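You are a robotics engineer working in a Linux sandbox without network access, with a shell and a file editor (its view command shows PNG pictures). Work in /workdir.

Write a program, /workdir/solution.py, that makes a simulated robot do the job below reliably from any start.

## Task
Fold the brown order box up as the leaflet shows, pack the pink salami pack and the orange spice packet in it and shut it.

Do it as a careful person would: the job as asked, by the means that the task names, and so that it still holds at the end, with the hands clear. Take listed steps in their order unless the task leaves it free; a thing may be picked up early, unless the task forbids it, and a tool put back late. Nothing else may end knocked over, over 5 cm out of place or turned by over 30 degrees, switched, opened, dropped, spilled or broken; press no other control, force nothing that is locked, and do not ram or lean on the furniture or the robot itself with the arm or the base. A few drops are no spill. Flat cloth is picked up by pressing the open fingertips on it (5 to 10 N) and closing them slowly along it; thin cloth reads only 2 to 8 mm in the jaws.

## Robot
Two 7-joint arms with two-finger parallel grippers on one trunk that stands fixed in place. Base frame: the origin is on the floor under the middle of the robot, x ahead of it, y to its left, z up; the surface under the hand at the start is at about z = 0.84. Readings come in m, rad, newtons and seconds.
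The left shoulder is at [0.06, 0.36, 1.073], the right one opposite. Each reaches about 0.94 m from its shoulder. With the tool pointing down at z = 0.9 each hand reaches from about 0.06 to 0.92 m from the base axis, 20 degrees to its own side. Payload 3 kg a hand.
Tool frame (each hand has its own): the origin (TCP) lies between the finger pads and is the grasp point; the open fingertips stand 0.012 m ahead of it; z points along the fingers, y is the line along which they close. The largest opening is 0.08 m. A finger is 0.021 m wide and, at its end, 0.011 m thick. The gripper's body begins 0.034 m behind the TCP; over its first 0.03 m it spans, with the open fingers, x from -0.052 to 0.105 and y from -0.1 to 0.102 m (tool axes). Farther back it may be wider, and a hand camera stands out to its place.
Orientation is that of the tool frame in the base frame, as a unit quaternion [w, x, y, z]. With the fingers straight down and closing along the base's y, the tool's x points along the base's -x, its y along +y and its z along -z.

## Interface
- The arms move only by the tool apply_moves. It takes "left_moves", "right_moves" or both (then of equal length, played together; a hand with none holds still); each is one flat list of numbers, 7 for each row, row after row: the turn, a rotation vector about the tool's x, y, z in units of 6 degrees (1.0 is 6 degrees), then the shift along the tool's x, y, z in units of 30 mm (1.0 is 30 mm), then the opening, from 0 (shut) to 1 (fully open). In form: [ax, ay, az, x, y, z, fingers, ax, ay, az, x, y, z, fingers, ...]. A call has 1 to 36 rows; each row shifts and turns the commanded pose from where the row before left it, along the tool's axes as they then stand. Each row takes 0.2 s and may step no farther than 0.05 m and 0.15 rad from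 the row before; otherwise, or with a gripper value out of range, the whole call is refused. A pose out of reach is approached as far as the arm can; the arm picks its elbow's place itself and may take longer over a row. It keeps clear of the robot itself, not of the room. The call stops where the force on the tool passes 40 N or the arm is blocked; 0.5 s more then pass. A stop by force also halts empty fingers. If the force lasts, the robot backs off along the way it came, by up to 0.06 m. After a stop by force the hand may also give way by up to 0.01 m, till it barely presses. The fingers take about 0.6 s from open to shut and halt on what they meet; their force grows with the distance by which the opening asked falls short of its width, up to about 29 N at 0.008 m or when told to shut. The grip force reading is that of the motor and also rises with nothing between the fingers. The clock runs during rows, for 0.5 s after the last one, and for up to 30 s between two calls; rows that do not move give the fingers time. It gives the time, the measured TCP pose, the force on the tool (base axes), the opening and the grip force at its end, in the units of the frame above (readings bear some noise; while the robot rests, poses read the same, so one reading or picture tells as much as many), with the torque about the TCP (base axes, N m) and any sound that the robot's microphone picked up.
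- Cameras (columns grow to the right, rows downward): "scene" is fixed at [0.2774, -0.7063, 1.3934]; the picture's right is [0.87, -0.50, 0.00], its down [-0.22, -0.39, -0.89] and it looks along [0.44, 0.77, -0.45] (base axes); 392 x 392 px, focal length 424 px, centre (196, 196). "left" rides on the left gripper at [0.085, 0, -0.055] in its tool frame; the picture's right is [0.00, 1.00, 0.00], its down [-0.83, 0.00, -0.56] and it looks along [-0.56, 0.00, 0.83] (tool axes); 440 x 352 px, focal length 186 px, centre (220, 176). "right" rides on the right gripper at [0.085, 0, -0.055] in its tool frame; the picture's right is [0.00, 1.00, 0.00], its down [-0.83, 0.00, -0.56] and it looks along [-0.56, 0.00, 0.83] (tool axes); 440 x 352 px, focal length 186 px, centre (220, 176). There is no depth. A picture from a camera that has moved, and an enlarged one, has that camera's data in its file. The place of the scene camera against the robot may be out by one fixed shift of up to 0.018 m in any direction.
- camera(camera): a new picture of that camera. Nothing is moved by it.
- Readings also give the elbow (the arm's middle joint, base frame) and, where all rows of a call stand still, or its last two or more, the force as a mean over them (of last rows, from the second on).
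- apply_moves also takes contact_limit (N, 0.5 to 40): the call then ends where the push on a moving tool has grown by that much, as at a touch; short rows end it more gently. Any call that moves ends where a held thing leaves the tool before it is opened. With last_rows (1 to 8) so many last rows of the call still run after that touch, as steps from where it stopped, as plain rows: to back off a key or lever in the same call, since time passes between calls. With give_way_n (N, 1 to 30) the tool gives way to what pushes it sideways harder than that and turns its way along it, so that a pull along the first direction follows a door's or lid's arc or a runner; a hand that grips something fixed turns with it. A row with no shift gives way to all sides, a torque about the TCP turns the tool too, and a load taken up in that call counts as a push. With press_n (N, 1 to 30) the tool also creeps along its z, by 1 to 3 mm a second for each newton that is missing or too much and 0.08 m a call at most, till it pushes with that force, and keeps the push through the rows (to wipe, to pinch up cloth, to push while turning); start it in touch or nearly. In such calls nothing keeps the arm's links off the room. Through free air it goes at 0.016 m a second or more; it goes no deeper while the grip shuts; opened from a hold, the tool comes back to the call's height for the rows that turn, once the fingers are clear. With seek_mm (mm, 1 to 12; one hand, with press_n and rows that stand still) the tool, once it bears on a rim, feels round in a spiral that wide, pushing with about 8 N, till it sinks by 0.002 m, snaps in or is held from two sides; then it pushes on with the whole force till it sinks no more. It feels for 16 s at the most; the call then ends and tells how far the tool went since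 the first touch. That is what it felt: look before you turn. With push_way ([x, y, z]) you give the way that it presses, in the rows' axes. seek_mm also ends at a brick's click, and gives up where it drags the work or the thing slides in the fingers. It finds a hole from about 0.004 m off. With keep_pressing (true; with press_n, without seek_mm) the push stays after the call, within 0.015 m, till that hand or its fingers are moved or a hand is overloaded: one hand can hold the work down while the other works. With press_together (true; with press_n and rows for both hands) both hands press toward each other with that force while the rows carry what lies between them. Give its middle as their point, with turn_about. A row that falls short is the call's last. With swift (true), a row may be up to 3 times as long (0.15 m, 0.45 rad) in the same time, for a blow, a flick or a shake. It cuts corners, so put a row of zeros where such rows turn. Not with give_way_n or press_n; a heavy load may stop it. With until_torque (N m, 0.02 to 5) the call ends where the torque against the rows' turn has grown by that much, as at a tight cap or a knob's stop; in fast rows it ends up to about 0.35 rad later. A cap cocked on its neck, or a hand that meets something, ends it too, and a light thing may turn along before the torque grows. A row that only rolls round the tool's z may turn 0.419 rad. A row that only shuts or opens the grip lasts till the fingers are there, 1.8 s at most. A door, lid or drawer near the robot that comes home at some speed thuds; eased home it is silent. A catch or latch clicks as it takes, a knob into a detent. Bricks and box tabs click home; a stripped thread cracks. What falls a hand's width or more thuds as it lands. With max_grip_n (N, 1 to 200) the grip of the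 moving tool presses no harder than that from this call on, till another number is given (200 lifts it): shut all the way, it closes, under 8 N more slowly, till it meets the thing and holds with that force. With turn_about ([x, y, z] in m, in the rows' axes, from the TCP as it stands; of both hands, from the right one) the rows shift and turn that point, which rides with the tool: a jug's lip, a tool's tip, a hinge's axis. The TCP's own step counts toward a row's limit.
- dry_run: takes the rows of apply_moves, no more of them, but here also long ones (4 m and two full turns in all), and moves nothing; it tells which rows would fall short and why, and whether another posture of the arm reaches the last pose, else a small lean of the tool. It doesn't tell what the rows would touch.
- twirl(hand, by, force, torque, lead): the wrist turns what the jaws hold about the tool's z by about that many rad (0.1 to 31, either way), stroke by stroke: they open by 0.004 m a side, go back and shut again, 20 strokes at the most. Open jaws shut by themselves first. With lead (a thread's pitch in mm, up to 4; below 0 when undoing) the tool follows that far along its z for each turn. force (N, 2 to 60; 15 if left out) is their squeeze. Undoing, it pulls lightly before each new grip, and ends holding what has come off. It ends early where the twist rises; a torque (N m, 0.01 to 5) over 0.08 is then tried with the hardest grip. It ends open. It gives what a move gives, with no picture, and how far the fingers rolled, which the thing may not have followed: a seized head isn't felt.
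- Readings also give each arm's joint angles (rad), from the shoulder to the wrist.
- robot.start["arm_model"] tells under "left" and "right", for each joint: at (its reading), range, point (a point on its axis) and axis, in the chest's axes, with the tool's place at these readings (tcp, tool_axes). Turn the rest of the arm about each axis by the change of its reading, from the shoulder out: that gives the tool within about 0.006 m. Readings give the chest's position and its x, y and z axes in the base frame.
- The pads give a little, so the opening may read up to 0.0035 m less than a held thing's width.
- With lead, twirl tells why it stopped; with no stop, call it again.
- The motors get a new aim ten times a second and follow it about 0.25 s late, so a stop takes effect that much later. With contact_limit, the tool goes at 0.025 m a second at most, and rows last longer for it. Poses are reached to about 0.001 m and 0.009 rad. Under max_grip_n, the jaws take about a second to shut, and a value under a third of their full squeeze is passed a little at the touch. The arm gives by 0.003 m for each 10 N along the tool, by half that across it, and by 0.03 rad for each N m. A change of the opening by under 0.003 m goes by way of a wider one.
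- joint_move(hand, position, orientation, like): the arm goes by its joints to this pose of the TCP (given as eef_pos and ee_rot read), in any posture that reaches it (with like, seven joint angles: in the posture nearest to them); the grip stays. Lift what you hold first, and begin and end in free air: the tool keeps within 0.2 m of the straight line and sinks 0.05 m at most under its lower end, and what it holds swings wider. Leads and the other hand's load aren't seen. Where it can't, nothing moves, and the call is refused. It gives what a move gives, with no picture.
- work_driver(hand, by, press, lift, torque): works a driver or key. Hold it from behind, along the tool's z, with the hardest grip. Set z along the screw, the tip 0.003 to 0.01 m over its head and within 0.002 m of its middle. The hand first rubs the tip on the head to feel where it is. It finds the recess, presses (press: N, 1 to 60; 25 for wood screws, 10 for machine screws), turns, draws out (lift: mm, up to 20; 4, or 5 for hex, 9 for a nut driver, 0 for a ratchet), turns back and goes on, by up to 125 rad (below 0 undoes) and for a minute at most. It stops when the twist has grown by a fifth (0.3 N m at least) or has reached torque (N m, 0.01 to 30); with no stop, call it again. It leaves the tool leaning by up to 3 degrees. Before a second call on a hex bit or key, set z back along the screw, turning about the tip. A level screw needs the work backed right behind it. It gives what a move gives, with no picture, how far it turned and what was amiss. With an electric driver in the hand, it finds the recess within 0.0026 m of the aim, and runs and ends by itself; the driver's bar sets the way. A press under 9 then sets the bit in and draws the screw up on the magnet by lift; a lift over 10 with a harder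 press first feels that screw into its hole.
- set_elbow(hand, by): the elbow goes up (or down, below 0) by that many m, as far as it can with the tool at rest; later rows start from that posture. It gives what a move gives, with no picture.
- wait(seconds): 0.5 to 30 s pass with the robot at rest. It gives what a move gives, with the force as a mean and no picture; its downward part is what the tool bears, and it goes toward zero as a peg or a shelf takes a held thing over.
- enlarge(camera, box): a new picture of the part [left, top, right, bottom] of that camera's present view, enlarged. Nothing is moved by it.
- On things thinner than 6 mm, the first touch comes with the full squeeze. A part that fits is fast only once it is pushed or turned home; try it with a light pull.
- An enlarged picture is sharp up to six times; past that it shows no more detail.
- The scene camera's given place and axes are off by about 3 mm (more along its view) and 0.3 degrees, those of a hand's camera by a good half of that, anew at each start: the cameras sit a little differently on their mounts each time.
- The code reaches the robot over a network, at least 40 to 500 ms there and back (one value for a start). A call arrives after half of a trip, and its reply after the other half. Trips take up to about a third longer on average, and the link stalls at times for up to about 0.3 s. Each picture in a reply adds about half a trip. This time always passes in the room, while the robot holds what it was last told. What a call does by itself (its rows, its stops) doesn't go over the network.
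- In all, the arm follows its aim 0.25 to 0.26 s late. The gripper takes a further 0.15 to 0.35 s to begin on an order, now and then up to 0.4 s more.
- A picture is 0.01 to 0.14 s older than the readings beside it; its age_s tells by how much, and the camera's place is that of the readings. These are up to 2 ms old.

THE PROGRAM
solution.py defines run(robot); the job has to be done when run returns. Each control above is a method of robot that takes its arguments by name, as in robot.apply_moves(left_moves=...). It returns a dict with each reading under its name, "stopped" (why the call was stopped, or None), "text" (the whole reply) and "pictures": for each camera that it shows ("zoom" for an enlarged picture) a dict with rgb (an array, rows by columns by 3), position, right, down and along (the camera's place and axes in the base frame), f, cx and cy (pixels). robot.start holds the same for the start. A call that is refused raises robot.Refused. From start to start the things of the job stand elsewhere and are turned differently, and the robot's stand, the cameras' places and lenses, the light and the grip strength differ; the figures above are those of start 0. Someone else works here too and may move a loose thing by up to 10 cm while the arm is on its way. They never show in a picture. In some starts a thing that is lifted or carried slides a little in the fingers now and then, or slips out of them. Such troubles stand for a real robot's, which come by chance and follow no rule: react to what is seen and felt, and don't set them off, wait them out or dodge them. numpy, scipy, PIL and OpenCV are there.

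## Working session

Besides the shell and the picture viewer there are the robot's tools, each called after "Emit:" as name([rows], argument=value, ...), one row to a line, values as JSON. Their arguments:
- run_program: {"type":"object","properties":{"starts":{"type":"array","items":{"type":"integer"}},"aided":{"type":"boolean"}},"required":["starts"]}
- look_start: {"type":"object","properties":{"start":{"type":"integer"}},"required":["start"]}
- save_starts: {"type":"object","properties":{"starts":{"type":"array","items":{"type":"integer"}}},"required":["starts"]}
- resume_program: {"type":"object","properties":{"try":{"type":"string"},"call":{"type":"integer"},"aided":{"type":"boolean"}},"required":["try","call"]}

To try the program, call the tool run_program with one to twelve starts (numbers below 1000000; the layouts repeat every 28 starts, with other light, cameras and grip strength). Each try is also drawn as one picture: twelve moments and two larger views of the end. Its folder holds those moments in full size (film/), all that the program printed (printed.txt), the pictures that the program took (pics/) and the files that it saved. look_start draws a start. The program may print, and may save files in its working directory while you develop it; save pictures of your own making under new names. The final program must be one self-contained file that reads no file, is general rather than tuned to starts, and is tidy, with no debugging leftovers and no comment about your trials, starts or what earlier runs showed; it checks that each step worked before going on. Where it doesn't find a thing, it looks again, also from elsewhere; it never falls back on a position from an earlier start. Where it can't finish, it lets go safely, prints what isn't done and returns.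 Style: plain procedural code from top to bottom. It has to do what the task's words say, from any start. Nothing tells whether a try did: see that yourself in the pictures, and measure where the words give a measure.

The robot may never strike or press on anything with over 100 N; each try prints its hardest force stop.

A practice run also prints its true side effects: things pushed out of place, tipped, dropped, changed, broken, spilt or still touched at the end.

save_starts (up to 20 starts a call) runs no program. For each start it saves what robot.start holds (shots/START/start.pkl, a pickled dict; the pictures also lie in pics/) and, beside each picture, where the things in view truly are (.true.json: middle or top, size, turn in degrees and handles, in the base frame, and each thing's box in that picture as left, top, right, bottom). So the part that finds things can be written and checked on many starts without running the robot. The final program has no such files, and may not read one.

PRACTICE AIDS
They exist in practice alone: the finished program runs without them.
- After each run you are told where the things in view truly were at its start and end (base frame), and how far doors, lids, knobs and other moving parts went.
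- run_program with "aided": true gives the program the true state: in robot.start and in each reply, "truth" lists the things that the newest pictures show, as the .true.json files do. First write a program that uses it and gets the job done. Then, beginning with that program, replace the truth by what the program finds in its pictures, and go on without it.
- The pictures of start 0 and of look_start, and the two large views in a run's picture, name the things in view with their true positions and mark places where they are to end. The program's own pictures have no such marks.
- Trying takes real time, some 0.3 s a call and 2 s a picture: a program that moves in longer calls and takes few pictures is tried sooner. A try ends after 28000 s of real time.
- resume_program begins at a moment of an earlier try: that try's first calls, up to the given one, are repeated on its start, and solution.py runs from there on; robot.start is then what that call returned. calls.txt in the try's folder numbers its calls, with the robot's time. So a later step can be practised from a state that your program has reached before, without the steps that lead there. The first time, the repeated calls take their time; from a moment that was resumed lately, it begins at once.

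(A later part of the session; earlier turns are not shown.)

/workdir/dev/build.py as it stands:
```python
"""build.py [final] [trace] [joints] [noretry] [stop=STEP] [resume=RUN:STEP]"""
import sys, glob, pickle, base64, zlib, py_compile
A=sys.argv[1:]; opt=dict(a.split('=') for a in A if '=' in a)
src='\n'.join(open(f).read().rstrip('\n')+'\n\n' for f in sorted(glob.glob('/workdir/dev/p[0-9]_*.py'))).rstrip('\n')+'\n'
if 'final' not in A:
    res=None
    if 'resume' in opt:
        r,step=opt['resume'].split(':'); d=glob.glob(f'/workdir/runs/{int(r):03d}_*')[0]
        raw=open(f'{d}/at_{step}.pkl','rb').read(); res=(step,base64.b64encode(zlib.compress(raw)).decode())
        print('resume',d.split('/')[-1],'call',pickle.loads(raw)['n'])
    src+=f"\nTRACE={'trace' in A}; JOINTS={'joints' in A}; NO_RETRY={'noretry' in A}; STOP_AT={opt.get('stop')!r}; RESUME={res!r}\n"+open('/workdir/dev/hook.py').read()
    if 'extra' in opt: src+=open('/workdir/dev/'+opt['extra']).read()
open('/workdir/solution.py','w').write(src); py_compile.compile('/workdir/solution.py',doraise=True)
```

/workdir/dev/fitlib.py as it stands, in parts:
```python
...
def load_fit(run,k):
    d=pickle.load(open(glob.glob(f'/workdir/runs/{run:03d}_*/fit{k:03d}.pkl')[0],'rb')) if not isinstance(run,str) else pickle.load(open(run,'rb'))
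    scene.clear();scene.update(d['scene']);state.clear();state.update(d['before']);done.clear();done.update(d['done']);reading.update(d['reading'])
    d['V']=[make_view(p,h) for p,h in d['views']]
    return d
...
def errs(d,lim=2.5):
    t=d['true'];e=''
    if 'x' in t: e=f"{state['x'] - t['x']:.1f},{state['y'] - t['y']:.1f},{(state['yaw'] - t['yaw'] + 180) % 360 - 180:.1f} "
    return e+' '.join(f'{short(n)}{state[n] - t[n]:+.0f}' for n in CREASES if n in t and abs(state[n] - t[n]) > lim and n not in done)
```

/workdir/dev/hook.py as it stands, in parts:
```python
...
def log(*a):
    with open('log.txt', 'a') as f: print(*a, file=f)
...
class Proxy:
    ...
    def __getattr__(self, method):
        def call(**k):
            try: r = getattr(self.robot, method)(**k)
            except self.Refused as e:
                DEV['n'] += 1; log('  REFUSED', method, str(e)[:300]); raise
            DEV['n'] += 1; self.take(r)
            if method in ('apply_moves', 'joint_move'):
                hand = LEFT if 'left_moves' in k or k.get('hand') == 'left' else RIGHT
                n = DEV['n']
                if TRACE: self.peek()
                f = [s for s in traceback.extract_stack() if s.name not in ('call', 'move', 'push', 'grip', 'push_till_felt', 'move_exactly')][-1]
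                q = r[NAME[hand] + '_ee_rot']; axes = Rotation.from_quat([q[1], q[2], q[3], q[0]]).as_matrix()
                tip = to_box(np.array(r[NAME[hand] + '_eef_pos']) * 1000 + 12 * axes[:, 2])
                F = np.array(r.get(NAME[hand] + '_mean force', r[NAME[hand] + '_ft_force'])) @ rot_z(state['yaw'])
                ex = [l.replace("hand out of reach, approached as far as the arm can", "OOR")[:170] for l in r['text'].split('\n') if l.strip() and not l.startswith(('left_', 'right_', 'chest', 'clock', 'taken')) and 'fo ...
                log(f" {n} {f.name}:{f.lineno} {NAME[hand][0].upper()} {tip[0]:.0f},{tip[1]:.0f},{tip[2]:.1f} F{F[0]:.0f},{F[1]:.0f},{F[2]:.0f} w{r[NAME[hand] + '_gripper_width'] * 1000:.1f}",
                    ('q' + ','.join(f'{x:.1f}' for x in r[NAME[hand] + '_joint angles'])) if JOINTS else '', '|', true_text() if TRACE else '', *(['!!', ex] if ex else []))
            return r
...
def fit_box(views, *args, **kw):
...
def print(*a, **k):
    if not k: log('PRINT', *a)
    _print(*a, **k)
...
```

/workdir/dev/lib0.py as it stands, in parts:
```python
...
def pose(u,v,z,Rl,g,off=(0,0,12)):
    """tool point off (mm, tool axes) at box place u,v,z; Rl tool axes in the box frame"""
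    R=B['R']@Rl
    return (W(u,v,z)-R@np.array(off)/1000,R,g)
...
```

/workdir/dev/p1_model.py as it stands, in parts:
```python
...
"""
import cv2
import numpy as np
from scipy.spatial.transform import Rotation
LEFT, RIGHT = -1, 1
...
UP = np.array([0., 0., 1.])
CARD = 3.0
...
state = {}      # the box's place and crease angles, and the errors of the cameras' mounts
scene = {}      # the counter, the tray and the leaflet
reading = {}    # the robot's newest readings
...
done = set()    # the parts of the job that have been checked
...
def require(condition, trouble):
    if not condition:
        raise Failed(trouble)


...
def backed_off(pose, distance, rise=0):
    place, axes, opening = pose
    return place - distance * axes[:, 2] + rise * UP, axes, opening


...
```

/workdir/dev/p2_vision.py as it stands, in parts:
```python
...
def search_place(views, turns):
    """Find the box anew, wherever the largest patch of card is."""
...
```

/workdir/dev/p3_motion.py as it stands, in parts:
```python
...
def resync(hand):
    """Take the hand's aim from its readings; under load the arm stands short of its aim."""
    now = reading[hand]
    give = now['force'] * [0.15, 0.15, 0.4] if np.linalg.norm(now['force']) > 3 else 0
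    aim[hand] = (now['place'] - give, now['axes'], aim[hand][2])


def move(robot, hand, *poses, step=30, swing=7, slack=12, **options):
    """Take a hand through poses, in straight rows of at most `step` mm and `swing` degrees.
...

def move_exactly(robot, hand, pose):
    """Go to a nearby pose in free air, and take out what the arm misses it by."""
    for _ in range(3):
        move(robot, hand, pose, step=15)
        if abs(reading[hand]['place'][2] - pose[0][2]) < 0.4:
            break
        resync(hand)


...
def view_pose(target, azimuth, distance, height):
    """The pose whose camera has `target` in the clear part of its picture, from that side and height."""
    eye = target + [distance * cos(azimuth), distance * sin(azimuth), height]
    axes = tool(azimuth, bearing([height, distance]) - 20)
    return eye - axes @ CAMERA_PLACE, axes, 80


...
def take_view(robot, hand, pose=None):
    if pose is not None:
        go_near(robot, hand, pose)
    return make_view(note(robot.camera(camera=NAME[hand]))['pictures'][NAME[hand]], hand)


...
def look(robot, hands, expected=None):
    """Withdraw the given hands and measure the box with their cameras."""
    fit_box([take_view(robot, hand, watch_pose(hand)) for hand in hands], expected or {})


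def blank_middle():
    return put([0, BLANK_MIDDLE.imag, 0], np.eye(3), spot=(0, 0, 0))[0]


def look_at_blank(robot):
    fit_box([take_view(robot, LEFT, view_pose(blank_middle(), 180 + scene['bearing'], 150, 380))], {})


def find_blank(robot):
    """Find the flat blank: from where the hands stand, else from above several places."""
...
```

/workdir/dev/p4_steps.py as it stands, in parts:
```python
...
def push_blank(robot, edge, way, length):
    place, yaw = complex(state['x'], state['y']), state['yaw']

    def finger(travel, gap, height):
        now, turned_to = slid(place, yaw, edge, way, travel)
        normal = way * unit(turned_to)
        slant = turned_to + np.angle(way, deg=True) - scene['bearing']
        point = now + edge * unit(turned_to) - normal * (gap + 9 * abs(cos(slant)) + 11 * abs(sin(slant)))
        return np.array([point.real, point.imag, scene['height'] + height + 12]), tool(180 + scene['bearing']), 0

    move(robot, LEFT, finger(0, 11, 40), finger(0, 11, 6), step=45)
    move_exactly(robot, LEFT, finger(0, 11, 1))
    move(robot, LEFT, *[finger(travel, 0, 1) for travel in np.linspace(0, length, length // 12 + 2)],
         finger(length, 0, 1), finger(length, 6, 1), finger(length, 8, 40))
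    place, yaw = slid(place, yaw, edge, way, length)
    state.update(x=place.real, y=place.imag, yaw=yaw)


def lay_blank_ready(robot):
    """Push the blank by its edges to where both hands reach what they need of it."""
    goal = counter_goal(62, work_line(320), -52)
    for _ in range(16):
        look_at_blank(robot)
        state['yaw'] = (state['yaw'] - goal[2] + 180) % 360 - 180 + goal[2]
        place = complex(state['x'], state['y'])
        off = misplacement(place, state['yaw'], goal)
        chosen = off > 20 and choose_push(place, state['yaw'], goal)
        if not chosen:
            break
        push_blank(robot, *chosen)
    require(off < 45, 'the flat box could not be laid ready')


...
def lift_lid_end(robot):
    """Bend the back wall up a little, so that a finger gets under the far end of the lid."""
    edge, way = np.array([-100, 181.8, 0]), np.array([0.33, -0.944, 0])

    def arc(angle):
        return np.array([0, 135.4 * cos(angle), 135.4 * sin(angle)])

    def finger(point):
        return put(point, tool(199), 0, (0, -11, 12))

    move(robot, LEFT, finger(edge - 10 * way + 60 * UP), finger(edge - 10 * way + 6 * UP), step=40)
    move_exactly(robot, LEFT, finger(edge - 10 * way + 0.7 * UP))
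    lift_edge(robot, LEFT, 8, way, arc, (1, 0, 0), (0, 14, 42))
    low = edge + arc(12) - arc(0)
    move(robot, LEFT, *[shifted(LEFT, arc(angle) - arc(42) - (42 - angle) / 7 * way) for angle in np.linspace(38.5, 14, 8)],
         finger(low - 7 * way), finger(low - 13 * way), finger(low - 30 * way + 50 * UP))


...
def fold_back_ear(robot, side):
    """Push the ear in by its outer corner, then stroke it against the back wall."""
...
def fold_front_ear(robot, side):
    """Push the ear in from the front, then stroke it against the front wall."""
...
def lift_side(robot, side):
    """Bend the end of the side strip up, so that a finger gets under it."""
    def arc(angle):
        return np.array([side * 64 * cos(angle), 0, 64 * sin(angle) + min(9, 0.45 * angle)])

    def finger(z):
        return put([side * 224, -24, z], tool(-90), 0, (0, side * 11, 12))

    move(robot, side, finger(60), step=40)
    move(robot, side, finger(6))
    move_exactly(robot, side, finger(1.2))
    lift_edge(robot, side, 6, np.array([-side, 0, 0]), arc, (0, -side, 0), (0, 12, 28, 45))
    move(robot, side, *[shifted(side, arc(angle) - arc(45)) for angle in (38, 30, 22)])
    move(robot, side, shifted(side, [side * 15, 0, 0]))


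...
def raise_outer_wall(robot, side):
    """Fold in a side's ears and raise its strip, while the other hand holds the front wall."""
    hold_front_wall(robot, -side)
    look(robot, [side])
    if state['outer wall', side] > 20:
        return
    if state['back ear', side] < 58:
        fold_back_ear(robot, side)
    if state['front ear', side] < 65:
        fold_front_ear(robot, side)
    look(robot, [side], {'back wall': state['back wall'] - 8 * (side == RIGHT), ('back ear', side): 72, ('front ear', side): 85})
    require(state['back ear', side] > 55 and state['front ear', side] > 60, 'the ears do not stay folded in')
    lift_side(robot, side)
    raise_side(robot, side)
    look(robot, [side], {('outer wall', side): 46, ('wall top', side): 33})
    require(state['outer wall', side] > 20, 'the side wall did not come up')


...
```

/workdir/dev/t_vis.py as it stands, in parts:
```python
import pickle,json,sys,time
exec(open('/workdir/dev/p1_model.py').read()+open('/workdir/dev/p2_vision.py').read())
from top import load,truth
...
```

```bash
cd /workdir; ls runs/061_start22; cat runs/061_start22/*.txt | grep -i -E "hardest|side" | head; python3 - <<'E'
import re
def sub(f,a,b,n=1):
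    s=open(f).read(); assert s.count(a)>=1,(f,a); 
    if n==1: assert s.count(a)==1,(f,a,s.count(a))
    open(f,'w').write(s.replace(a,b))
sub('dev/p3_motion.py','''def move_exactly(robot, hand, pose):
    """Go to a nearby pose in free air, and take out what the arm misses it by."""
    for _ in range(3):
        move(robot, hand, pose, step=15)
        if abs(reading[hand]['place'][2] - pose[0][2]) < 0.4:
            break
        resync(hand)
''','''def sink_to(robot, hand, pose):
    """Come down to a pose just over the counter, in steps that take out what the arm misses it by."""
    for _ in range(4):
        resync(hand)
        above = reading[hand]['place'][2] - pose[0][2]
        if above < 0.45:
            break
        move(robot, hand, backed_off(pose, 0, 0.3 * above - 0.2))
''')
sub('dev/p4_steps.py','''    move(robot, LEFT, finger(0, 11, 40), finger(0, 11, 6), step=45)
    move_exactly(robot, LEFT, finger(0, 11, 1))
    move(robot, LEFT, *[finger(travel, 0, 1) for travel in np.linspace(0, length, length // 12 + 2)],
         finger(length, 0, 1), finger(length, 6, 1), finger(length, 8, 40))
''','''    move(robot, LEFT, finger(0, 11, 40), finger(0, 11, 7), step=45)
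    sink_to(robot, LEFT, finger(0, 11))
    move(robot, LEFT, *[finger(travel, 0) for travel in np.linspace(0, length, length // 12 + 2)],
         finger(length, 0), finger(length, 6, 3), finger(length, 8, 40))
''')
sub('dev/p4_steps.py','def finger(travel, gap, height):','def finger(travel, gap, height=CARD / 2):')
sub('dev/p4_steps.py','''        push_blank(robot, *chosen)
''','''        with suppress(Failed):
            push_blank(robot, *chosen)
''')
sub('dev/p1_model.py','import cv2\n','from contextlib import suppress\n\nimport cv2\n')
sub('dev/p4_steps.py','for _ in range(16):','for _ in range(24):')
sub('dev/p4_steps.py','''finger(edge - 10 * way + 6 * UP), step=40)
    move_exactly(robot, LEFT, finger(edge - 10 * way + 0.7 * UP))''','''finger(edge - 10 * way + 7 * UP), step=40)
    sink_to(robot, LEFT, finger(edge - 10 * way + UP))''')
sub('dev/p4_steps.py','''    move(robot, side, finger(6))
    move_exactly(robot, side, finger(1.2))''','''    move(robot, side, finger(7))
    sink_to(robot, side, finger(1.2))''')
sub('dev/p3_motion.py','''def look_at_blank(robot):
    fit_box([take_view(robot, LEFT, view_pose(blank_middle(), 180 + scene['bearing'], 150, 380))], {})
''','''def look_at_blank(robot):
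    views = [take_view(robot, LEFT, view_pose(blank_middle(), 180 + scene['bearing'], 150, 380))]
    search_place(views, range(-60, 61, 6))
    fit_box(views, {})
''')
sub('dev/p4_steps.py','''    if state['back ear', side] < 58:
        fold_back_ear(robot, side)
    if state['front ear', side] < 65:
        fold_front_ear(robot, side)
    look(robot, [side], {'back wall': state['back wall'] - 8 * (side == RIGHT), ('back ear', side): 72, ('front ear', side): 85})
    require(state['back ear', side] > 55 and state['front ear', side] > 60, 'the ears do not stay folded in')
''','''    ears = {('back ear', side): 72, ('front ear', side): 85}
    if state['back ear', side] < 30:
        fold_back_ear(robot, side)
    if state['front ear', side] < 30:
        fold_front_ear(robot, side)
    look(robot, [side], {'back wall': state['back wall'] - 10 * (side == RIGHT), **ears})
    require(all(state[ear] > 30 for ear in ears), 'the ears do not stay folded in')
    state.update(ears)
    done.update(ears)
''')
sub('dev/hook.py',"'move_exactly'","'sink_to'")
sub('dev/build.py',"d=glob.glob(f'/workdir/runs/{int(r):03d}_*')[0]","d=glob.glob(f'/workdir/runs/{r}*')[0]")
E
grep -n "move_exactly" dev/p*.py
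python3 - <<'E'
exec(open('/workdir/dev/fitlib.py').read())
d=load_fit('/workdir/runs/061_start8/fit006.pkl',0)
t=time.time(); search_place(d['V'],range(-60,61,6)); fit_box(d['V'],{}); print(errs(d),time.time()-t)
for f in sorted(glob.glob('/workdir/runs/061*/fit00[1-6].pkl')):
    d=load_fit(f,0); search_place(d['V'],range(-60,61,6)); fit_box(d['V'],{}); print(f[-22:],errs(d))
E
```

```text
at_lay_blank_ready.pkl
at_survey.pkl
calls.txt
film
film.png
fit001.pkl
fit002.pkl
fit003.pkl
log.txt
pics
printed.txt
solution.py
0.2,1.5,-0.1  0.49709463119506836
/061_start0/fit001.pkl 1.6,-0.8,-0.4 
/061_start0/fit002.pkl 1.5,-0.7,-0.4 
/061_start0/fit003.pkl 1.8,-0.9,-0.4 
/061_start0/fit004.pkl 1.6,-3.3,0.0 
/061_start0/fit005.pkl 1.8,-2.2,0.7 
/061_start0/fit006.pkl 1.6,-1.2,0.3 
061_start14/fit001.pkl 0.1,0.5,-0.4 
061_start14/fit002.pkl -0.4,1.0,-0.2 
061_start14/fit003.pkl -0.6,0.8,-0.5 
061_start14/fit004.pkl 0.3,0.5,0.2 
061_start14/fit005.pkl -0.4,0.8,-0.3 
061_start14/fit006.pkl -0.2,1.1,-0.6 
061_start22/fit001.pkl 3.9,1.0,-0.1 
061_start22/fit002.pkl 3.7,0.5,-0.0 
061_start22/fit003.pkl 3.4,0.9,-0.6 
061_start23/fit001.pkl -1.8,-1.7,-0.1 
061_start23/fit002.pkl -2.2,-1.7,-0.1 
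061_start23/fit003.pkl -1.9,-2.0,-0.6 
061_start23/fit004.pkl -1.5,-1.5,-0.4 
/061_start8/fit001.pkl -0.2,2.0,0.1 
/061_start8/fit002.pkl 0.1,1.9,0.1 
/061_start8/fit003.pkl -0.3,1.5,0.2 
/061_start8/fit004.pkl 0.5,1.6,-0.1 
/061_start8/fit005.pkl 0.1,2.1,0.4 
/061_start8/fit006.pkl 0.2,1.5,-0.1 
```

```bash
cd /workdir; python3 dev/build.py trace joints noretry
```

```text
(no output)
```

Emit:
run_program(starts=[14,0,8,23,22,3], aided=true)

```text
start 14: the program ran to its end; ended at 249 s after 228 calls; force stops 1, the hardest at 40 N; side effects: order front is still touched; order right side is still touched; order right roll is still touched; picture: runs/062_start14/film.png
truly, at the start (base frame, m): brown order box middle [0.607, 0.181, 0.841], turned -86.0 degrees; pink salami pack middle [0.621, -0.201, 0.853], turned -22.0 degrees; brown order box inside top [0.611, 0.181, 0.843], turned -86.0 degrees; orange spice packet middle [0.662, -0.13, 0.852], turned -31.0 degrees; small steel tray middle [0.639, -0.165, 0.846], turned -26.0 degrees; brown order box right inner wall middle [0.619, -0.004, 0.841], turned to -0.0 degrees (shut 90.0, open 0.0); brown order box right wall top middle [0.617, 0.028, 0.841], turned to -0.0 degrees (shut 90.0, open 0.0); brown order box right front ear middle [0.539, 0.071, 0.841], turned to -0.0 degrees (shut 90.0, open 0.0); brown order box left front ear middle [0.525, 0.281, 0.841], turned to -0.0 degrees (shut 90.0, open 0.0); brown order box right outer wall middle [0.615, 0.062, 0.841], turned to -0.0 degrees (shut 90.0, open 0.0); brown order box left outer wall middle [0.599, 0.3, 0.841], turned to -0.0 degrees (shut 90.0, open 0.0); brown order box front wall middle [0.531, 0.176, 0.841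], turned to 0.0 degrees (shut 90.0, open 0.0); brown order box left wall top middle [0.597, 0.334, 0.841], turned to -0.0 degrees (shut 90.0, open 0.0); brown order box left inner wall middle [0.595, 0.366, 0.841], turned to -0.0 degrees (shut 90.0, open 0.0); brown order box right back ear middle [0.689, 0.081, 0.841], turned to 0.0 degrees (shut 90.0, open 0.0); brown order box left back ear middle [0.676, 0.291, 0.841], turned to 0.0 degrees (shut 90.0, open 0.0)
truly, at the end (base frame, m): brown order box middle [0.583, 0.179, 0.842], turned -92.0 degrees; pink salami pack middle [0.621, -0.201, 0.853], turned -22.0 degrees; brown order box inside top [0.587, 0.179, 0.843], turned -92.0 degrees; orange spice packet middle [0.662, -0.13, 0.852], turned -31.0 degrees; brown order box right wall top middle [0.579, 0.027, 0.842], turned to 0.3 degrees (shut 90.0, open 0.0); brown order box right outer wall middle [0.58, 0.06, 0.842], turned to -0.0 degrees (shut 90.0, open 0.0); brown order box right inner wall middle [0.578, -0.006, 0.842], turned to 0.1 degrees (shut 90.0, open 0.0); brown order box front wall middle [0.516, 0.181, 0.863], turned to 46.4 degrees (shut 90.0, open 0.0); brown order box right back ear middle [0.639, 0.073, 0.867], turned to -1.2 degrees (shut 90.0, open 0.0); brown order box right front ear middle [0.514, 0.076, 0.863], turned to 0.4 degrees (shut 90.0, open 0.0); brown order box left front ear middle [0.52, 0.286, 0.862], turned to 0.0 degrees (shut 90.0, open 0.0); brown order box right lid wing middle [0.669, 0.078, 0.938], turned to 0.0 degrees (shut 90.0, open 0.0); brown order box left outer wall middle [0.586, 0.298, 0.842], turned to 0.1 degrees (shut 90.0, open 0.0); brown order box back wall middle [0.643, 0.178, 0.869],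 turned to 64.3 degrees (shut 90.0, open 0.0); brown order box left wall top middle [0.587, 0.332, 0.842], turned to -0.0 degrees (shut 90.0, open 0.0); brown order box left back ear middle [0.645, 0.283, 0.867], turned to -1.2 degrees (shut 90.0, open 0.0)
truly, parts that move: brown order box right inner wall turns from 90 (shut) to 0 (open) degrees: -0 at the start, -0 to 0.1 on the way, 0.1 at the end; brown order box right wall top turns from 90 (shut) to 0 (open) degrees: -0 at the start, -0 to 0.8 on the way, 0.3 at the end; brown order box right front ear turns from 90 (shut) to 0 (open) degrees: -0 at the start, -0 to 0.5 on the way, 0.4 at the end; brown order box left front ear turns from 90 (shut) to 0 (open) degrees: -0 at the start, -0 to -0 on the way, 0 at the end; brown order box right outer wall turns from 90 (shut) to 0 (open) degrees: -0 at the start, -0.1 to 0.6 on the way, -0 at the end; brown order box left outer wall turns from 90 (shut) to 0 (open) degrees: -0 at the start, -1.4 to 0.3 on the way, 0.1 at the end; brown order box front wall turns from 90 (shut) to 0 (open) degrees: 0 at the start, -0.2 to 85.7 on the way, 46.4 at the end; brown order box left wall top turns from 90 (shut) to 0 (open) degrees: -0 at the start, -0 to -0 on the way, -0 at the end
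fold_front_wall: the left hand was stopped: stopped in row 2 (left hand): the force on the tool passed its limit at 40 N (the readings are from after the stop); the commanded pose is now the measured one

start 0: the program ran to its end; ended at 413 s after 377 calls; force stops 1, the hardest at 48 N; side effects: order flap is still touched; order right side is still touched; order right inner is still touched; picture: runs/062_start0/film.png
truly, at the start (base frame, m): brown order box middle [0.689, 0.246, 0.841], turned -65.0 degrees; pink salami pack middle [0.683, -0.071, 0.853], turned 98.0 degrees; brown order box inside top [0.693, 0.248, 0.843], turned -65.0 degrees; orange spice packet middle [0.601, -0.073, 0.852], turned 89.0 degrees; brown order box left front ear middle [0.577, 0.31, 0.841], turned to -0.0 degrees (shut 90.0, open 0.0); order box leaflet middle [0.859, -0.193, 0.973], turned -87.0 degrees; small steel tray middle [0.643, -0.075, 0.846], turned 94.0 degrees; brown order box front wall middle [0.62, 0.214, 0.841], turned to 0.0 degrees (shut 90.0, open 0.0); brown order box left outer wall middle [0.64, 0.354, 0.841], turned to -0.0 degrees (shut 90.0, open 0.0); brown order box left wall top middle [0.625, 0.385, 0.841], turned to -0.0 degrees (shut 90.0, open 0.0); brown order box left inner wall middle [0.612, 0.415, 0.841], turned to -0.0 degrees (shut 90.0, open 0.0); brown order box left back ear middle [0.714, 0.373, 0.841], turned to 0.0 degrees (shut 90.0, open 0.0); brown order box right front ear middle [0.665, 0.119, 0.841], turned to -0.0 degrees (shut 90.0, open 0.0); brown order box back wall middle [0.759, 0.278, 0.841], turned to -0.0 degrees (shut 90.0, open 0.0); brown order box right inner wall middle [0.767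, 0.077, 0.841], turned to -0.0 degrees (shut 90.0, open 0.0); brown order box right outer wall middle [0.739, 0.138, 0.841], turned to -0.0 degrees (shut 90.0, open 0.0)
truly, at the end (base frame, m): brown order box middle [0.57, 0.181, 0.841], turned -90.0 degrees; pink salami pack middle [0.683, -0.071, 0.853], turned 98.0 degrees; brown order box inside top [0.574, 0.181, 0.843], turned -90.0 degrees; orange spice packet middle [0.601, -0.073, 0.852], turned 89.0 degrees; brown order box right wall top middle [0.571, 0.094, 0.903], turned to 85.9 degrees (shut 90.0, open 0.0); brown order box right inner wall middle [0.57, 0.126, 0.898], turned to 15.6 degrees (shut 90.0, open 0.0); brown order box right outer wall middle [0.571, 0.091, 0.872], turned to 87.8 degrees (shut 90.0, open 0.0); brown order box right front ear middle [0.54, 0.095, 0.873], turned to 88.9 degrees (shut 90.0, open 0.0); brown order box tuck flap middle [0.608, 0.181, 1.018], turned to 4.9 degrees (shut 90.0, open 0.0); brown order box right back ear middle [0.598, 0.096, 0.871], turned to 89.1 degrees (shut 90.0, open 0.0); brown order box right lid wing middle [0.617, 0.082, 0.947], turned to -0.7 degrees (shut 90.0, open 0.0); brown order box front wall middle [0.52, 0.181, 0.871], turned to 82.5 degrees (shut 90.0, open 0.0); brown order box lid middle [0.616, 0.181, 0.947], turned to 7.5 degrees (shut 90.0, open 0.0); brown order box back wall middle [0.618, 0.181, 0.872], turned to 87.2 degrees (shut 90.0, open 0.0); brown order box left lid wing middle [0.616, 0.28, 0.947], turned to 0.7 degrees (shut 90.0, open 0.0); brown order box left back ear middle [0.618, 0.286, 0.87], turned to -1.1 degrees (shut 90.0, open 0.0)
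truly, parts that move: brown order box left front ear turns from 90 (shut) to 0 (open) degrees: -0 at the start, -24 to -0 on the way, -10.7 at the end; brown order box front wall turns from 90 (shut) to 0 (open) degrees: 0 at the start, -0.5 to 148.6 on the way, 82.5 at the end; brown order box left outer wall turns from 90 (shut) to 0 (open) degrees: -0 at the start, -1.4 to 0.9 on the way, 0.1 at the end; brown order box left wall top turns from 90 (shut) to 0 (open) degrees: -0 at the start, -0.3 to -0 on the way, 0 at the end; brown order box left inner wall turns from 90 (shut) to 0 (open) degrees: -0 at the start, -0.3 to -0 on the way, -0.1 at the end; brown order box left back ear turns from 90 (shut) to 0 (open) degrees: 0 at the start, -2.9 to 0 on the way, -1.1 at the end; brown order box right front ear turns from 90 (shut) to 0 (open) degrees: -0 at the start, -24 to 165.4 on the way, 88.9 at the end; brown order box back wall turns from 90 (shut) to 0 (open) degrees: -0 at the start, -0 to 137.9 on the way, 87.2 at the end
build_right_side: the right hand was stopped: stopped in row 4 (right hand): the force on the tool passed its limit at 48 N (the readings are from after the stop); the commanded pose is now the measured one

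start 8: the program ran to its end; ended at 297 s after 208 calls; force stops 2, the hardest at 40 N; side effects: order is still touched; picture: runs/062_start8/film.png
truly, at the start (base frame, m): brown order box middle [0.749, 0.277, 0.841], turned 37.0 degrees; pink salami pack middle [0.674, -0.105, 0.853], turned 50.0 degrees; brown order box inside top [0.747, 0.28, 0.843], turned 37.0 degrees; orange spice packet middle [0.618, -0.045, 0.852], turned 41.0 degrees; brown order box left lid wing middle [0.578, 0.338, 0.841], turned to 0.0 degrees (shut 90.0, open 0.0); brown order box tuck flap middle [0.614, 0.456, 0.841], turned to -0.0 degrees (shut 90.0, open 0.0); brown order box lid middle [0.657, 0.398, 0.841], turned to -0.0 degrees (shut 90.0, open 0.0); brown order box left back ear middle [0.62, 0.274, 0.841], turned to 0.0 degrees (shut 90.0, open 0.0); small steel tray middle [0.645, -0.077, 0.846], turned 46.0 degrees; order box leaflet middle [0.877, -0.065, 0.973], turned -90.0 degrees; brown order box back wall middle [0.703, 0.338, 0.841], turned to -0.0 degrees (shut 90.0, open 0.0); brown order box left outer wall middle [0.654, 0.205, 0.841], turned to -0.0 degrees (shut 90.0, open 0.0); brown order box left wall top middle [0.627, 0.185, 0.841], turned to -0.0 degrees (shut 90.0, open 0.0); brown order box right lid wing middle [0.737, 0.457, 0.841], turned to 0.0 degrees (shut 90.0, open 0.0); brown order box left inner wall middle [0.6, 0.165, 0.841], turned to -0.0 degrees (shut 90.0, open 0.0); brown order box right back ear middle [0.787, 0.4, 0.841], turned to 0.0 degrees (shut 90.0, open 0.0)
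truly, at the end (base frame, m): brown order box middle [0.555, 0.247, 0.841], turned -56.0 degrees; pink salami pack middle [0.674, -0.105, 0.853], turned 50.0 degrees; brown order box inside top [0.558, 0.249, 0.843], turned -56.0 degrees; orange spice packet middle [0.618, -0.045, 0.852], turned 41.0 degrees; brown order box right outer wall middle [0.622, 0.148, 0.842], turned to 0.0 degrees (shut 90.0, open 0.0); brown order box right back ear middle [0.676, 0.202, 0.847], turned to 0.1 degrees (shut 90.0, open 0.0); brown order box right front ear middle [0.551, 0.117, 0.842], turned to 0.1 degrees (shut 90.0, open 0.0); brown order box right wall top middle [0.641, 0.12, 0.842], turned to -0.1 degrees (shut 90.0, open 0.0); brown order box back wall middle [0.618, 0.29, 0.847], turned to 10.7 degrees (shut 90.0, open 0.0); brown order box front wall middle [0.491, 0.204, 0.842], turned to 0.6 degrees (shut 90.0, open 0.0); brown order box right inner wall middle [0.659, 0.093, 0.842], turned to 0.1 degrees (shut 90.0, open 0.0); brown order box right lid wing middle [0.735, 0.249, 0.861], turned to 0.0 degrees (shut 90.0, open 0.0); brown order box lid middle [0.679, 0.331, 0.861], turned to -0.0 degrees (shut 90.0, open 0.0); brown order box left outer wall middle [0.488, 0.345, 0.842], turned to 0.0 degrees (shut 90.0, open 0.0); brown order box left back ear middle [0.558, 0.376, 0.847], turned to 0.0 degrees (shut 90.0, open 0.0); brown order box left front ear middle [0.433, 0.291, 0.842], turned to 0.0 degrees (shut 90.0, open 0.0)
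truly, parts that move: brown order box left lid wing turns from 90 (shut) to 0 (open) degrees: 0 at the start, -0.1 to 10.8 on the way, 0.4 at the end; brown order box tuck flap turns from 90 (shut) to 0 (open) degrees: -0 at the start, -0 to 0.2 on the way, 0.2 at the end; brown order box lid turns from 90 (shut) to 0 (open) degrees: -0 at the start, -0 to 12.7 on the way, -0 at the end; brown order box left back ear turns from 90 (shut) to 0 (open) degrees: 0 at the start, 0 to 0 on the way, 0 at the end; brown order box back wall turns from 90 (shut) to 0 (open) degrees: -0 at the start, -0 to 33.4 on the way, 10.7 at the end; brown order box left outer wall turns from 90 (shut) to 0 (open) degrees: -0 at the start, -0 to 0.2 on the way, 0 at the end; brown order box left wall top turns from 90 (shut) to 0 (open) degrees: -0 at the start, -0.4 to -0 on the way, -0.4 at the end; brown order box right lid wing turns from 90 (shut) to 0 (open) degrees: 0 at the start, 0 to 0.1 on the way, 0 at the end
raise_back_wall: the right hand was stopped: stopped in row 7 (right hand): the force on the tool passed its limit at 40 N (the readings are from after the stop); the commanded pose is now the measured one

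start 23: the program ran to its end; ended at 198 s after 175 calls; force stops 0; side effects: order is still touched; picture: runs/062_start23/film.png
truly, at the start (base frame, m): brown order box middle [0.713, 0.236, 0.841], turned -64.0 degrees; pink salami pack middle [0.757, -0.214, 0.853], turned -177.0 degrees; brown order box inside top [0.717, 0.238, 0.843], turned -64.0 degrees; orange spice packet middle [0.751, -0.296, 0.852], turned 174.0 degrees; brown order box left front ear middle [0.6, 0.297, 0.841], turned to -0.0 degrees (shut 90.0, open 0.0); brown order box front wall middle [0.645, 0.202, 0.841], turned to 0.0 degrees (shut 90.0, open 0.0); brown order box left outer wall middle [0.661, 0.343, 0.841], turned to -0.0 degrees (shut 90.0, open 0.0); brown order box left wall top middle [0.646, 0.373, 0.841], turned to -0.0 degrees (shut 90.0, open 0.0); brown order box left inner wall middle [0.632, 0.403, 0.841], turned to -0.0 degrees (shut 90.0, open 0.0); brown order box right front ear middle [0.692, 0.109, 0.841], turned to -0.0 degrees (shut 90.0, open 0.0); brown order box left back ear middle [0.735, 0.364, 0.841], turned to 0.0 degrees (shut 90.0, open 0.0); small steel tray middle [0.757, -0.254, 0.846], turned 179.0 degrees; brown order box back wall middle [0.783, 0.27, 0.841], turned to -0.0 degrees (shut 90.0, open 0.0); brown order box right outer wall middle [0.766, 0.129, 0.841], turned to -0.0 degrees (shut 90.0, open 0.0); brown order box right wall top middle [0.78, 0.099, 0.841], turned to -0.0 degrees (shut 90.0, open 0.0)
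truly, at the end (base frame, m): brown order box middle [0.663, 0.071, 0.841], turned -53.0 degrees; pink salami pack middle [0.757, -0.214, 0.853], turned -177.0 degrees; brown order box inside top [0.666, 0.073, 0.843], turned -53.0 degrees; orange spice packet middle [0.751, -0.296, 0.852], turned 174.0 degrees; brown order box right outer wall middle [0.735, -0.024, 0.841], turned to 0.0 degrees (shut 90.0, open 0.0); brown order box right back ear middle [0.786, 0.033, 0.847], turned to 0.0 degrees (shut 90.0, open 0.0); brown order box right front ear middle [0.666, -0.058, 0.842], turned to 0.1 degrees (shut 90.0, open 0.0); brown order box right wall top middle [0.755, -0.051, 0.842], turned to 0.0 degrees (shut 90.0, open 0.0); brown order box back wall middle [0.724, 0.117, 0.847], turned to 10.6 degrees (shut 90.0, open 0.0); brown order box front wall middle [0.602, 0.025, 0.842], turned to 0.1 degrees (shut 90.0, open 0.0); brown order box tuck flap middle [0.838, 0.205, 0.875], turned to 0.0 degrees (shut 90.0, open 0.0); brown order box right inner wall middle [0.775, -0.077, 0.842], turned to 0.0 degrees (shut 90.0, open 0.0); brown order box left lid wing middle [0.722, 0.241, 0.861], turned to 0.2 degrees (shut 90.0, open 0.0); brown order box lid middle [0.782, 0.162, 0.861], turned to 0.3 degrees (shut 90.0, open 0.0); brown order box right lid wing middle [0.842, 0.083, 0.861], turned to 0.0 degrees (shut 90.0, open 0.0); brown order box left outer wall middle [0.591, 0.166, 0.841], turned to -0.0 degrees (shut 90.0, open 0.0)
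truly, parts that move: brown order box left front ear turns from 90 (shut) to 0 (open) degrees: -0 at the start, -0 to -0 on the way, 0 at the end; brown order box front wall turns from 90 (shut) to 0 (open) degrees: 0 at the start, 0 to 0.1 on the way, 0.1 at the end; brown order box left outer wall turns from 90 (shut) to 0 (open) degrees: -0 at the start, -0.1 to -0 on the way, -0 at the end; brown order box left wall top turns from 90 (shut) to 0 (open) degrees: -0 at the start, -0 to -0 on the way, -0 at the end; brown order box left inner wall turns from 90 (shut) to 0 (open) degrees: -0 at the start, -0 to 0.1 on the way, 0.1 at the end; brown order box right front ear turns from 90 (shut) to 0 (open) degrees: -0 at the start, -0 to 0.1 on the way, 0.1 at the end; brown order box left back ear turns from 90 (shut) to 0 (open) degrees: 0 at the start, 0 to 0 on the way, 0 at the end; brown order box back wall turns from 90 (shut) to 0 (open) degrees: -0 at the start, -0 to 32.6 on the way, 10.6 at the end
raise_back_wall: the left hand cannot reach its place

start 22: the program ran to its end; ended at 696 s after 514 calls; force stops 0; side effects: order front is still touched; picture: runs/062_start22/film.png
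truly, at the start (base frame, m): brown order box middle [0.664, 0.378, 0.841], turned -57.0 degrees; pink salami pack middle [0.636, 0.019, 0.853], turned -169.0 degrees; brown order box inside top [0.668, 0.381, 0.843], turned -57.0 degrees; orange spice packet middle [0.641, -0.063, 0.852], turned -178.0 degrees; small steel tray middle [0.641, -0.02, 0.846], turned -173.0 degrees; order box leaflet middle [0.863, -0.054, 0.973], turned -93.0 degrees; brown order box left front ear middle [0.544, 0.425, 0.841], turned to -0.0 degrees (shut 90.0, open 0.0); brown order box front wall middle [0.6, 0.337, 0.841], turned to 0.0 degrees (shut 90.0, open 0.0); brown order box left outer wall middle [0.599, 0.478, 0.841], turned to -0.0 degrees (shut 90.0, open 0.0); brown order box left wall top middle [0.581, 0.507, 0.841], turned to -0.0 degrees (shut 90.0, open 0.0); brown order box left inner wall middle [0.563, 0.534, 0.841], turned to -0.0 degrees (shut 90.0, open 0.0); brown order box right front ear middle [0.659, 0.249, 0.841], turned to -0.0 degrees (shut 90.0, open 0.0); brown order box right inner wall middle [0.766, 0.223, 0.841], turned to -0.0 degrees (shut 90.0, open 0.0); brown order box left back ear middle [0.67, 0.508, 0.841], turned to 0.0 degrees (shut 90.0, open 0.0); brown order box right wall top middle [0.748, 0.25, 0.841], turned to -0.0 degrees (shut 90.0, open 0.0); brown order box right outer wall middle [0.729, 0.279, 0.841], turned to -0.0 degrees (shut 90.0, open 0.0)
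truly, at the end (base frame, m): brown order box middle [0.58, 0.216, 0.842], turned -89.0 degrees; pink salami pack middle [0.636, 0.019, 0.853], turned -169.0 degrees; brown order box inside top [0.584, 0.216, 0.843], turned -89.0 degrees; orange spice packet middle [0.641, -0.063, 0.852], turned -178.0 degrees; brown order box right inner wall middle [0.58, 0.134, 0.873], turned to 86.5 degrees (shut 90.0, open 0.0); brown order box right wall top middle [0.58, 0.13, 0.902], turned to 92.8 degrees (shut 90.0, open 0.0); brown order box front wall middle [0.532, 0.215, 0.872], turned to 88.0 degrees (shut 90.0, open 0.0); brown order box right outer wall middle [0.581, 0.127, 0.872], turned to 89.5 degrees (shut 90.0, open 0.0); brown order box right back ear middle [0.61, 0.131, 0.873], turned to 89.3 degrees (shut 90.0, open 0.0); brown order box back wall middle [0.63, 0.216, 0.872], turned to 83.2 degrees (shut 90.0, open 0.0); brown order box left front ear middle [0.551, 0.3, 0.871], turned to 91.7 degrees (shut 90.0, open 0.0); brown order box right lid wing middle [0.672, 0.118, 0.926], turned to -0.8 degrees (shut 90.0, open 0.0); brown order box lid middle [0.671, 0.217, 0.927], turned to -50.3 degrees (shut 90.0, open 0.0); brown order box left back ear middle [0.61, 0.309, 0.873], turned to 66.9 degrees (shut 90.0, open 0.0); brown order box left outer wall middle [0.578, 0.335, 0.844], turned to 4.2 degrees (shut 90.0, open 0.0); brown order box left lid wing middle [0.669, 0.316, 0.927], turned to 0.7 degrees (shut 90.0, open 0.0)
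truly, parts that move: brown order box left front ear turns from 90 (shut) to 0 (open) degrees: -0 at the start, -25.6 to 171.4 on the way, 91.7 at the end; brown order box front wall turns from 90 (shut) to 0 (open) degrees: 0 at the start, 0 to 149.3 on the way, 88 at the end; brown order box left outer wall turns from 90 (shut) to 0 (open) degrees: -0 at the start, -1.5 to 4.2 on the way, 4.2 at the end; brown order box left wall top turns from 90 (shut) to 0 (open) degrees: -0 at the start, -0 to 37.1 on the way, 17.5 at the end; brown order box left inner wall turns from 90 (shut) to 0 (open) degrees: -0 at the start, -0 to 16 on the way, 1.5 at the end; brown order box right front ear turns from 90 (shut) to 0 (open) degrees: -0 at the start, -25.7 to 166.1 on the way, 89.3 at the end; brown order box right inner wall turns from 90 (shut) to 0 (open) degrees: -0 at the start, -0 to 110.8 on the way, 86.5 at the end; brown order box left back ear turns from 90 (shut) to 0 (open) degrees: 0 at the start, -4.1 to 138.9 on the way, 66.9 at the end
build_left_side: the side wall did not come up

start 3: the program ran to its end; ended at 257 s after 179 calls; force stops 0; side effects: order is still touched; order flap is still touched; picture: runs/062_start3/film.png
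truly, at the start (base frame, m): brown order box middle [0.714, 0.318, 0.841], turned -63.0 degrees; pink salami pack middle [0.625, -0.047, 0.853], turned -176.0 degrees; brown order box inside top [0.717, 0.32, 0.843], turned -63.0 degrees; orange spice packet middle [0.62, -0.129, 0.852], turned 175.0 degrees; brown order box left front ear middle [0.599, 0.377, 0.841], turned to -0.0 degrees (shut 90.0, open 0.0); small steel tray middle [0.625, -0.087, 0.846], turned -180.0 degrees; brown order box front wall middle [0.645, 0.283, 0.841], turned to 0.0 degrees (shut 90.0, open 0.0); brown order box left outer wall middle [0.66, 0.424, 0.841], turned to -0.0 degrees (shut 90.0, open 0.0); brown order box left wall top middle [0.644, 0.454, 0.841], turned to -0.0 degrees (shut 90.0, open 0.0); brown order box left inner wall middle [0.63, 0.483, 0.841], turned to -0.0 degrees (shut 90.0, open 0.0); order box leaflet middle [0.877, -0.115, 0.973], turned -90.0 degrees; brown order box left back ear middle [0.733, 0.446, 0.841], turned to 0.0 degrees (shut 90.0, open 0.0); brown order box right front ear middle [0.694, 0.19, 0.841], turned to -0.0 degrees (shut 90.0, open 0.0); brown order box back wall middle [0.782, 0.353, 0.841], turned to -0.0 degrees (shut 90.0, open 0.0); brown order box right outer wall middle [0.768, 0.212, 0.841], turned to -0.0 degrees (shut 90.0, open 0.0); brown order box left lid wing middle [0.804, 0.475, 0.841], turned to 0.0 degrees (shut 90.0, open 0.0)
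truly, at the end (base frame, m): brown order box middle [0.551, 0.237, 0.841], turned -55.0 degrees; pink salami pack middle [0.625, -0.047, 0.853], turned -176.0 degrees; brown order box inside top [0.554, 0.24, 0.843], turned -55.0 degrees; orange spice packet middle [0.62, -0.129, 0.852], turned 175.0 degrees; brown order box tuck flap middle [0.568, 0.25, 1.017], turned to 4.1 degrees (shut 90.0, open 0.0); brown order box right outer wall middle [0.62, 0.14, 0.842], turned to 0.1 degrees (shut 90.0, open 0.0); brown order box right back ear middle [0.65, 0.178, 0.87], turned to 0.0 degrees (shut 90.0, open 0.0); brown order box back wall middle [0.589, 0.264, 0.872], turned to 90.9 degrees (shut 90.0, open 0.0); brown order box right front ear middle [0.551, 0.108, 0.842], turned to 0.0 degrees (shut 90.0, open 0.0); brown order box right wall top middle [0.64, 0.113, 0.842], turned to 0.0 degrees (shut 90.0, open 0.0); brown order box front wall middle [0.489, 0.193, 0.842], turned to 0.2 degrees (shut 90.0, open 0.0); brown order box lid middle [0.581, 0.259, 0.947], turned to 10.1 degrees (shut 90.0, open 0.0); brown order box right lid wing middle [0.639, 0.178, 0.946], turned to 0.0 degrees (shut 90.0, open 0.0); brown order box left lid wing middle [0.524, 0.339, 0.946], turned to 0.3 degrees (shut 90.0, open 0.0); brown order box right inner wall middle [0.659, 0.086, 0.842], turned to -0.0 degrees (shut 90.0, open 0.0); brown order box left back ear middle [0.528, 0.35, 0.87], turned to 0.0 degrees (shut 90.0, open 0.0)
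truly, parts that move: brown order box left front ear turns from 90 (shut) to 0 (open) degrees: -0 at the start, -0 to -0 on the way, 0 at the end; brown order box front wall turns from 90 (shut) to 0 (open) degrees: 0 at the start, 0 to 0.2 on the way, 0.2 at the end; brown order box left outer wall turns from 90 (shut) to 0 (open) degrees: -0 at the start, -0 to 0.1 on the way, 0.1 at the end; brown order box left wall top turns from 90 (shut) to 0 (open) degrees: -0 at the start, -0 to -0 on the way, -0 at the end; brown order box left inner wall turns from 90 (shut) to 0 (open) degrees: -0 at the start, -0 to 0.1 on the way, 0.1 at the end; brown order box left back ear turns from 90 (shut) to 0 (open) degrees: 0 at the start, 0 to 0 on the way, 0 at the end; brown order box right front ear turns from 90 (shut) to 0 (open) degrees: -0 at the start, -0 to -0 on the way, 0 at the end; brown order box back wall turns from 90 (shut) to 0 (open) degrees: -0 at the start, -0 to 91.1 on the way, 90.9 at the end
raise_back_wall: the right hand was stopped: stopped in row 1 (left hand): the arm was blocked (hand on the other arm); the commanded pose is now the measured one
```

```bash
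cd /workdir; cat > dev/tl.sh <<'E'
# tl.sh RUN START N [skip]: tail of a log
tail -n ${3:-12} /workdir/runs/$(printf %03d $1)_start$2/log.txt | sed -E 's/the force on the tool passed its limit/FORCE/; s/\(the readings are.*//' | cut -c1-${4:-190}
E
for s in 14 8 23 3; do echo "## $s"; sh dev/tl.sh 62 $s 9; done
```

```text
## 14
 215 go_near:519 R 176,19,349.2 F-0,-0,0 w79.8 q-0.4,0.2,1.0,1.6,0.1,1.2,-1.0 | L=4 LBE=-1 RBE=-1 | box -1,-1,0
 FIT10 lr 579,177,-90.2 FW=50 BW=63 L=6 cov0.95 mis0.14 1.9s || err 1.1,-3.4,-0.2 
 219 fold_front_wall:897 R 146,0,30.9 F1,-0,-1 w63.6 q-0.1,0.6,0.8,2.0,-0.1,0.4,-1.0 | FW=45 BW=64 L=4 LBE=-1 RBE=-1 | box -3,-2,0
 221 fold_front_wall:898 R 138,-0,12.7 F0,-0,0 w63.6 q-0.1,0.7,0.7,2.0,-0.1,0.4,-1.0 | FW=45 BW=64 L=4 LBE=-1 RBE=-1 | box -3,-2,0
 223 bear_down:482 R 138,1,6.7 F2,-3,21 w64.0 q-0.1,0.7,0.7,2.0,-0.1,0.4,-1.0 | FW=45 BW=64 L=4 LBE=-1 RBE=-1 | box -3,-1,0
 225 fold_front_wall:902 L -37,-107,41.5 F-1,0,-0 w0.0 q-0.2,0.0,0.5,2.6,-0.0,0.5,0.3 | FW=45 BW=64 LBE=-1 RBE=-1 | box -3,-1,0
 227 fold_front_wall:904 L -38,-95,41.3 F-1,0,-0 w13.9 q-0.2,0.0,0.5,2.6,-0.0,0.5,0.3 | FW=47 BW=64 LBE=-1 RBE=-1 | box -3,3,-2 !! ['stopped in row 2 (left hand): FORCE at 40 N 
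PRINT fold_front_wall: the left hand was stopped: stopped in row 2 (left hand): FORCE at 40 N 
== end call 228 t=248.9 real 495s
## 8
 195 lift_edge:772 L -104,186,34.1 F-1,7,1 w0.0 q0.4,0.4,-0.5,2.0,0.3,0.7,-1.0 | BW=9 L=8 LW=6 | box 1,-1,-0
 197 lift_edge:772 L -104,155,92.3 F-2,5,1 w0.0 q0.4,0.3,-0.6,2.1,0.2,0.8,-0.9 | BW=33 L=13 LW=11 | box 1,-1,-0
 199 lift_lid_end:790 L -112,215,77.2 F-0,1,-0 w0.0 q0.3,0.4,-0.5,1.9,0.3,0.8,-1.0 | BW=12 | box 0,-1,-0
 201 go_near:519 L -178,21,345.8 F1,1,1 w80.3 q0.3,-0.6,-0.5,2.4,0.1,1.2,-1.1 | BW=12 | box 0,-0,-0
 FIT12 l 555,248,-55.6 BW=13 cov0.76 mis0.35 0.3s || err 0.3,1.5,0.4 
 205 fold_back_wall:814 R -29,7,25.5 F-0,1,-0 w0.4 q-1.7,-1.0,2.4,1.4,0.7,0.5,0.0 | BW=12 | box 1,-1,-0 tilt 10
 207 hold_base:763 R 61,7,7.5 F-1,1,1 w11.7 q-1.8,-1.0,2.5,1.5,0.8,0.5,-0.2 | BW=11 | box 1,-1,-0 !! ['stopped in row 7 (right hand): FORCE at 40 N 
PRINT raise_back_wall: the right hand was stopped: stopped in row 7 (right hand): FORCE at 40 N 
== end call 208 t=296.6 real 464s
## 23
 162 lift_lid_end:790 L -113,216,76.9 F1,0,0 w0.0 q-0.0,0.6,0.2,1.5,-0.1,1.0,-0.4 | BW=11 | box 1,-0,-0
 164 go_near:519 L -175,22,346.8 F0,0,-1 w79.6 q-0.1,-0.3,0.3,2.1,0.4,1.1,-0.9 | BW=11 | box 0,-0,-0
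 FIT9 l 662,71,-53.1 BW=12 cov0.76 mis0.36 0.2s || err -0.3,0.5,-0.1 
 168 fold_back_wall:814 R -30,7,26.0 F0,-0,-0 w0.0 q0.3,0.7,0.4,1.7,-0.6,0.4,0.4 | BW=11 | box 1,0,0 tilt 9
 170 hold_base:763 R 62,7,7.2 F1,1,4 w0.0 q0.1,0.8,0.4,1.7,-0.6,0.3,0.3 | BW=11 | box 1,0,0
 172 bear_down:482 R 62,7,7.0 F1,-5,22 w0.0 q0.2,0.8,0.4,1.7,-0.6,0.3,0.3 | BW=11 | box 1,1,0
 174 fold_back_wall:818 L -56,215,127.7 F1,0,-1 w79.6 q0.0,1.2,0.2,0.4,0.1,1.8,-0.8 | BW=11 | box 1,1,0 !! ['left OOR: row 9 (row 9: the arm is stretched; short by 0.028 m and 0.035 rad)']
PRINT raise_back_wall: the left hand cannot reach its place
== end call 175 t=197.5 real 345s
## 3
 166 fold_back_wall:818 L -43,222,55.1 F-0,-0,0 w79.6 q0.1,0.7,-0.3,1.5,0.4,1.3,-1.2 | BW=11 | box 0,-0,-0
 168 fold_back_wall:819 L -44,217,24.9 F-0,0,-0 w79.6 q0.1,0.7,-0.3,1.5,0.4,1.3,-1.3 | BW=11 | box 0,-0,-0
 170 fold_back_wall:820 L -45,60,195.7 F-0,1,0 w23.9 q0.3,0.1,-0.3,2.0,0.2,1.4,-1.0 | BW=73 L=13 TF=4 | box 0,-0,-0
 172 fold_back_wall:821 L -46,38,189.3 F-1,1,1 w23.9 q0.3,0.1,-0.3,2.1,0.2,1.3,-1.0 | BW=81 L=12 TF=4 | box 0,-0,-0
 174 fold_back_wall:822 L -45,19,183.3 F0,3,-1 w23.9 q0.3,-0.2,-0.1,2.5,-0.3,0.7,-0.5 | BW=88 L=10 TF=3 | box 0,-0,-0
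 176 pinch:491 L -45,19,183.5 F0,3,-0 w2.2 q0.3,-0.2,-0.1,2.5,-0.3,0.7,-0.5 | BW=91 L=10 TF=4 | box -0,0,-0
 178 fold_back_wall:825 R 61,8,7.5 F-1,-2,4 w0.0 q-1.8,-0.9,2.5,1.6,0.8,0.4,-0.3 | BW=91 L=10 TF=4 | box 0,-0,-0 !! ['stopped in row 1 (left hand): the arm was blocked (hand on the other arm
PRINT raise_back_wall: the right hand was stopped: stopped in row 1 (left hand): the arm was blocked (hand on the other arm); the commanded pose is now the measured one
== end call 179 t=256.2 real 432s
```

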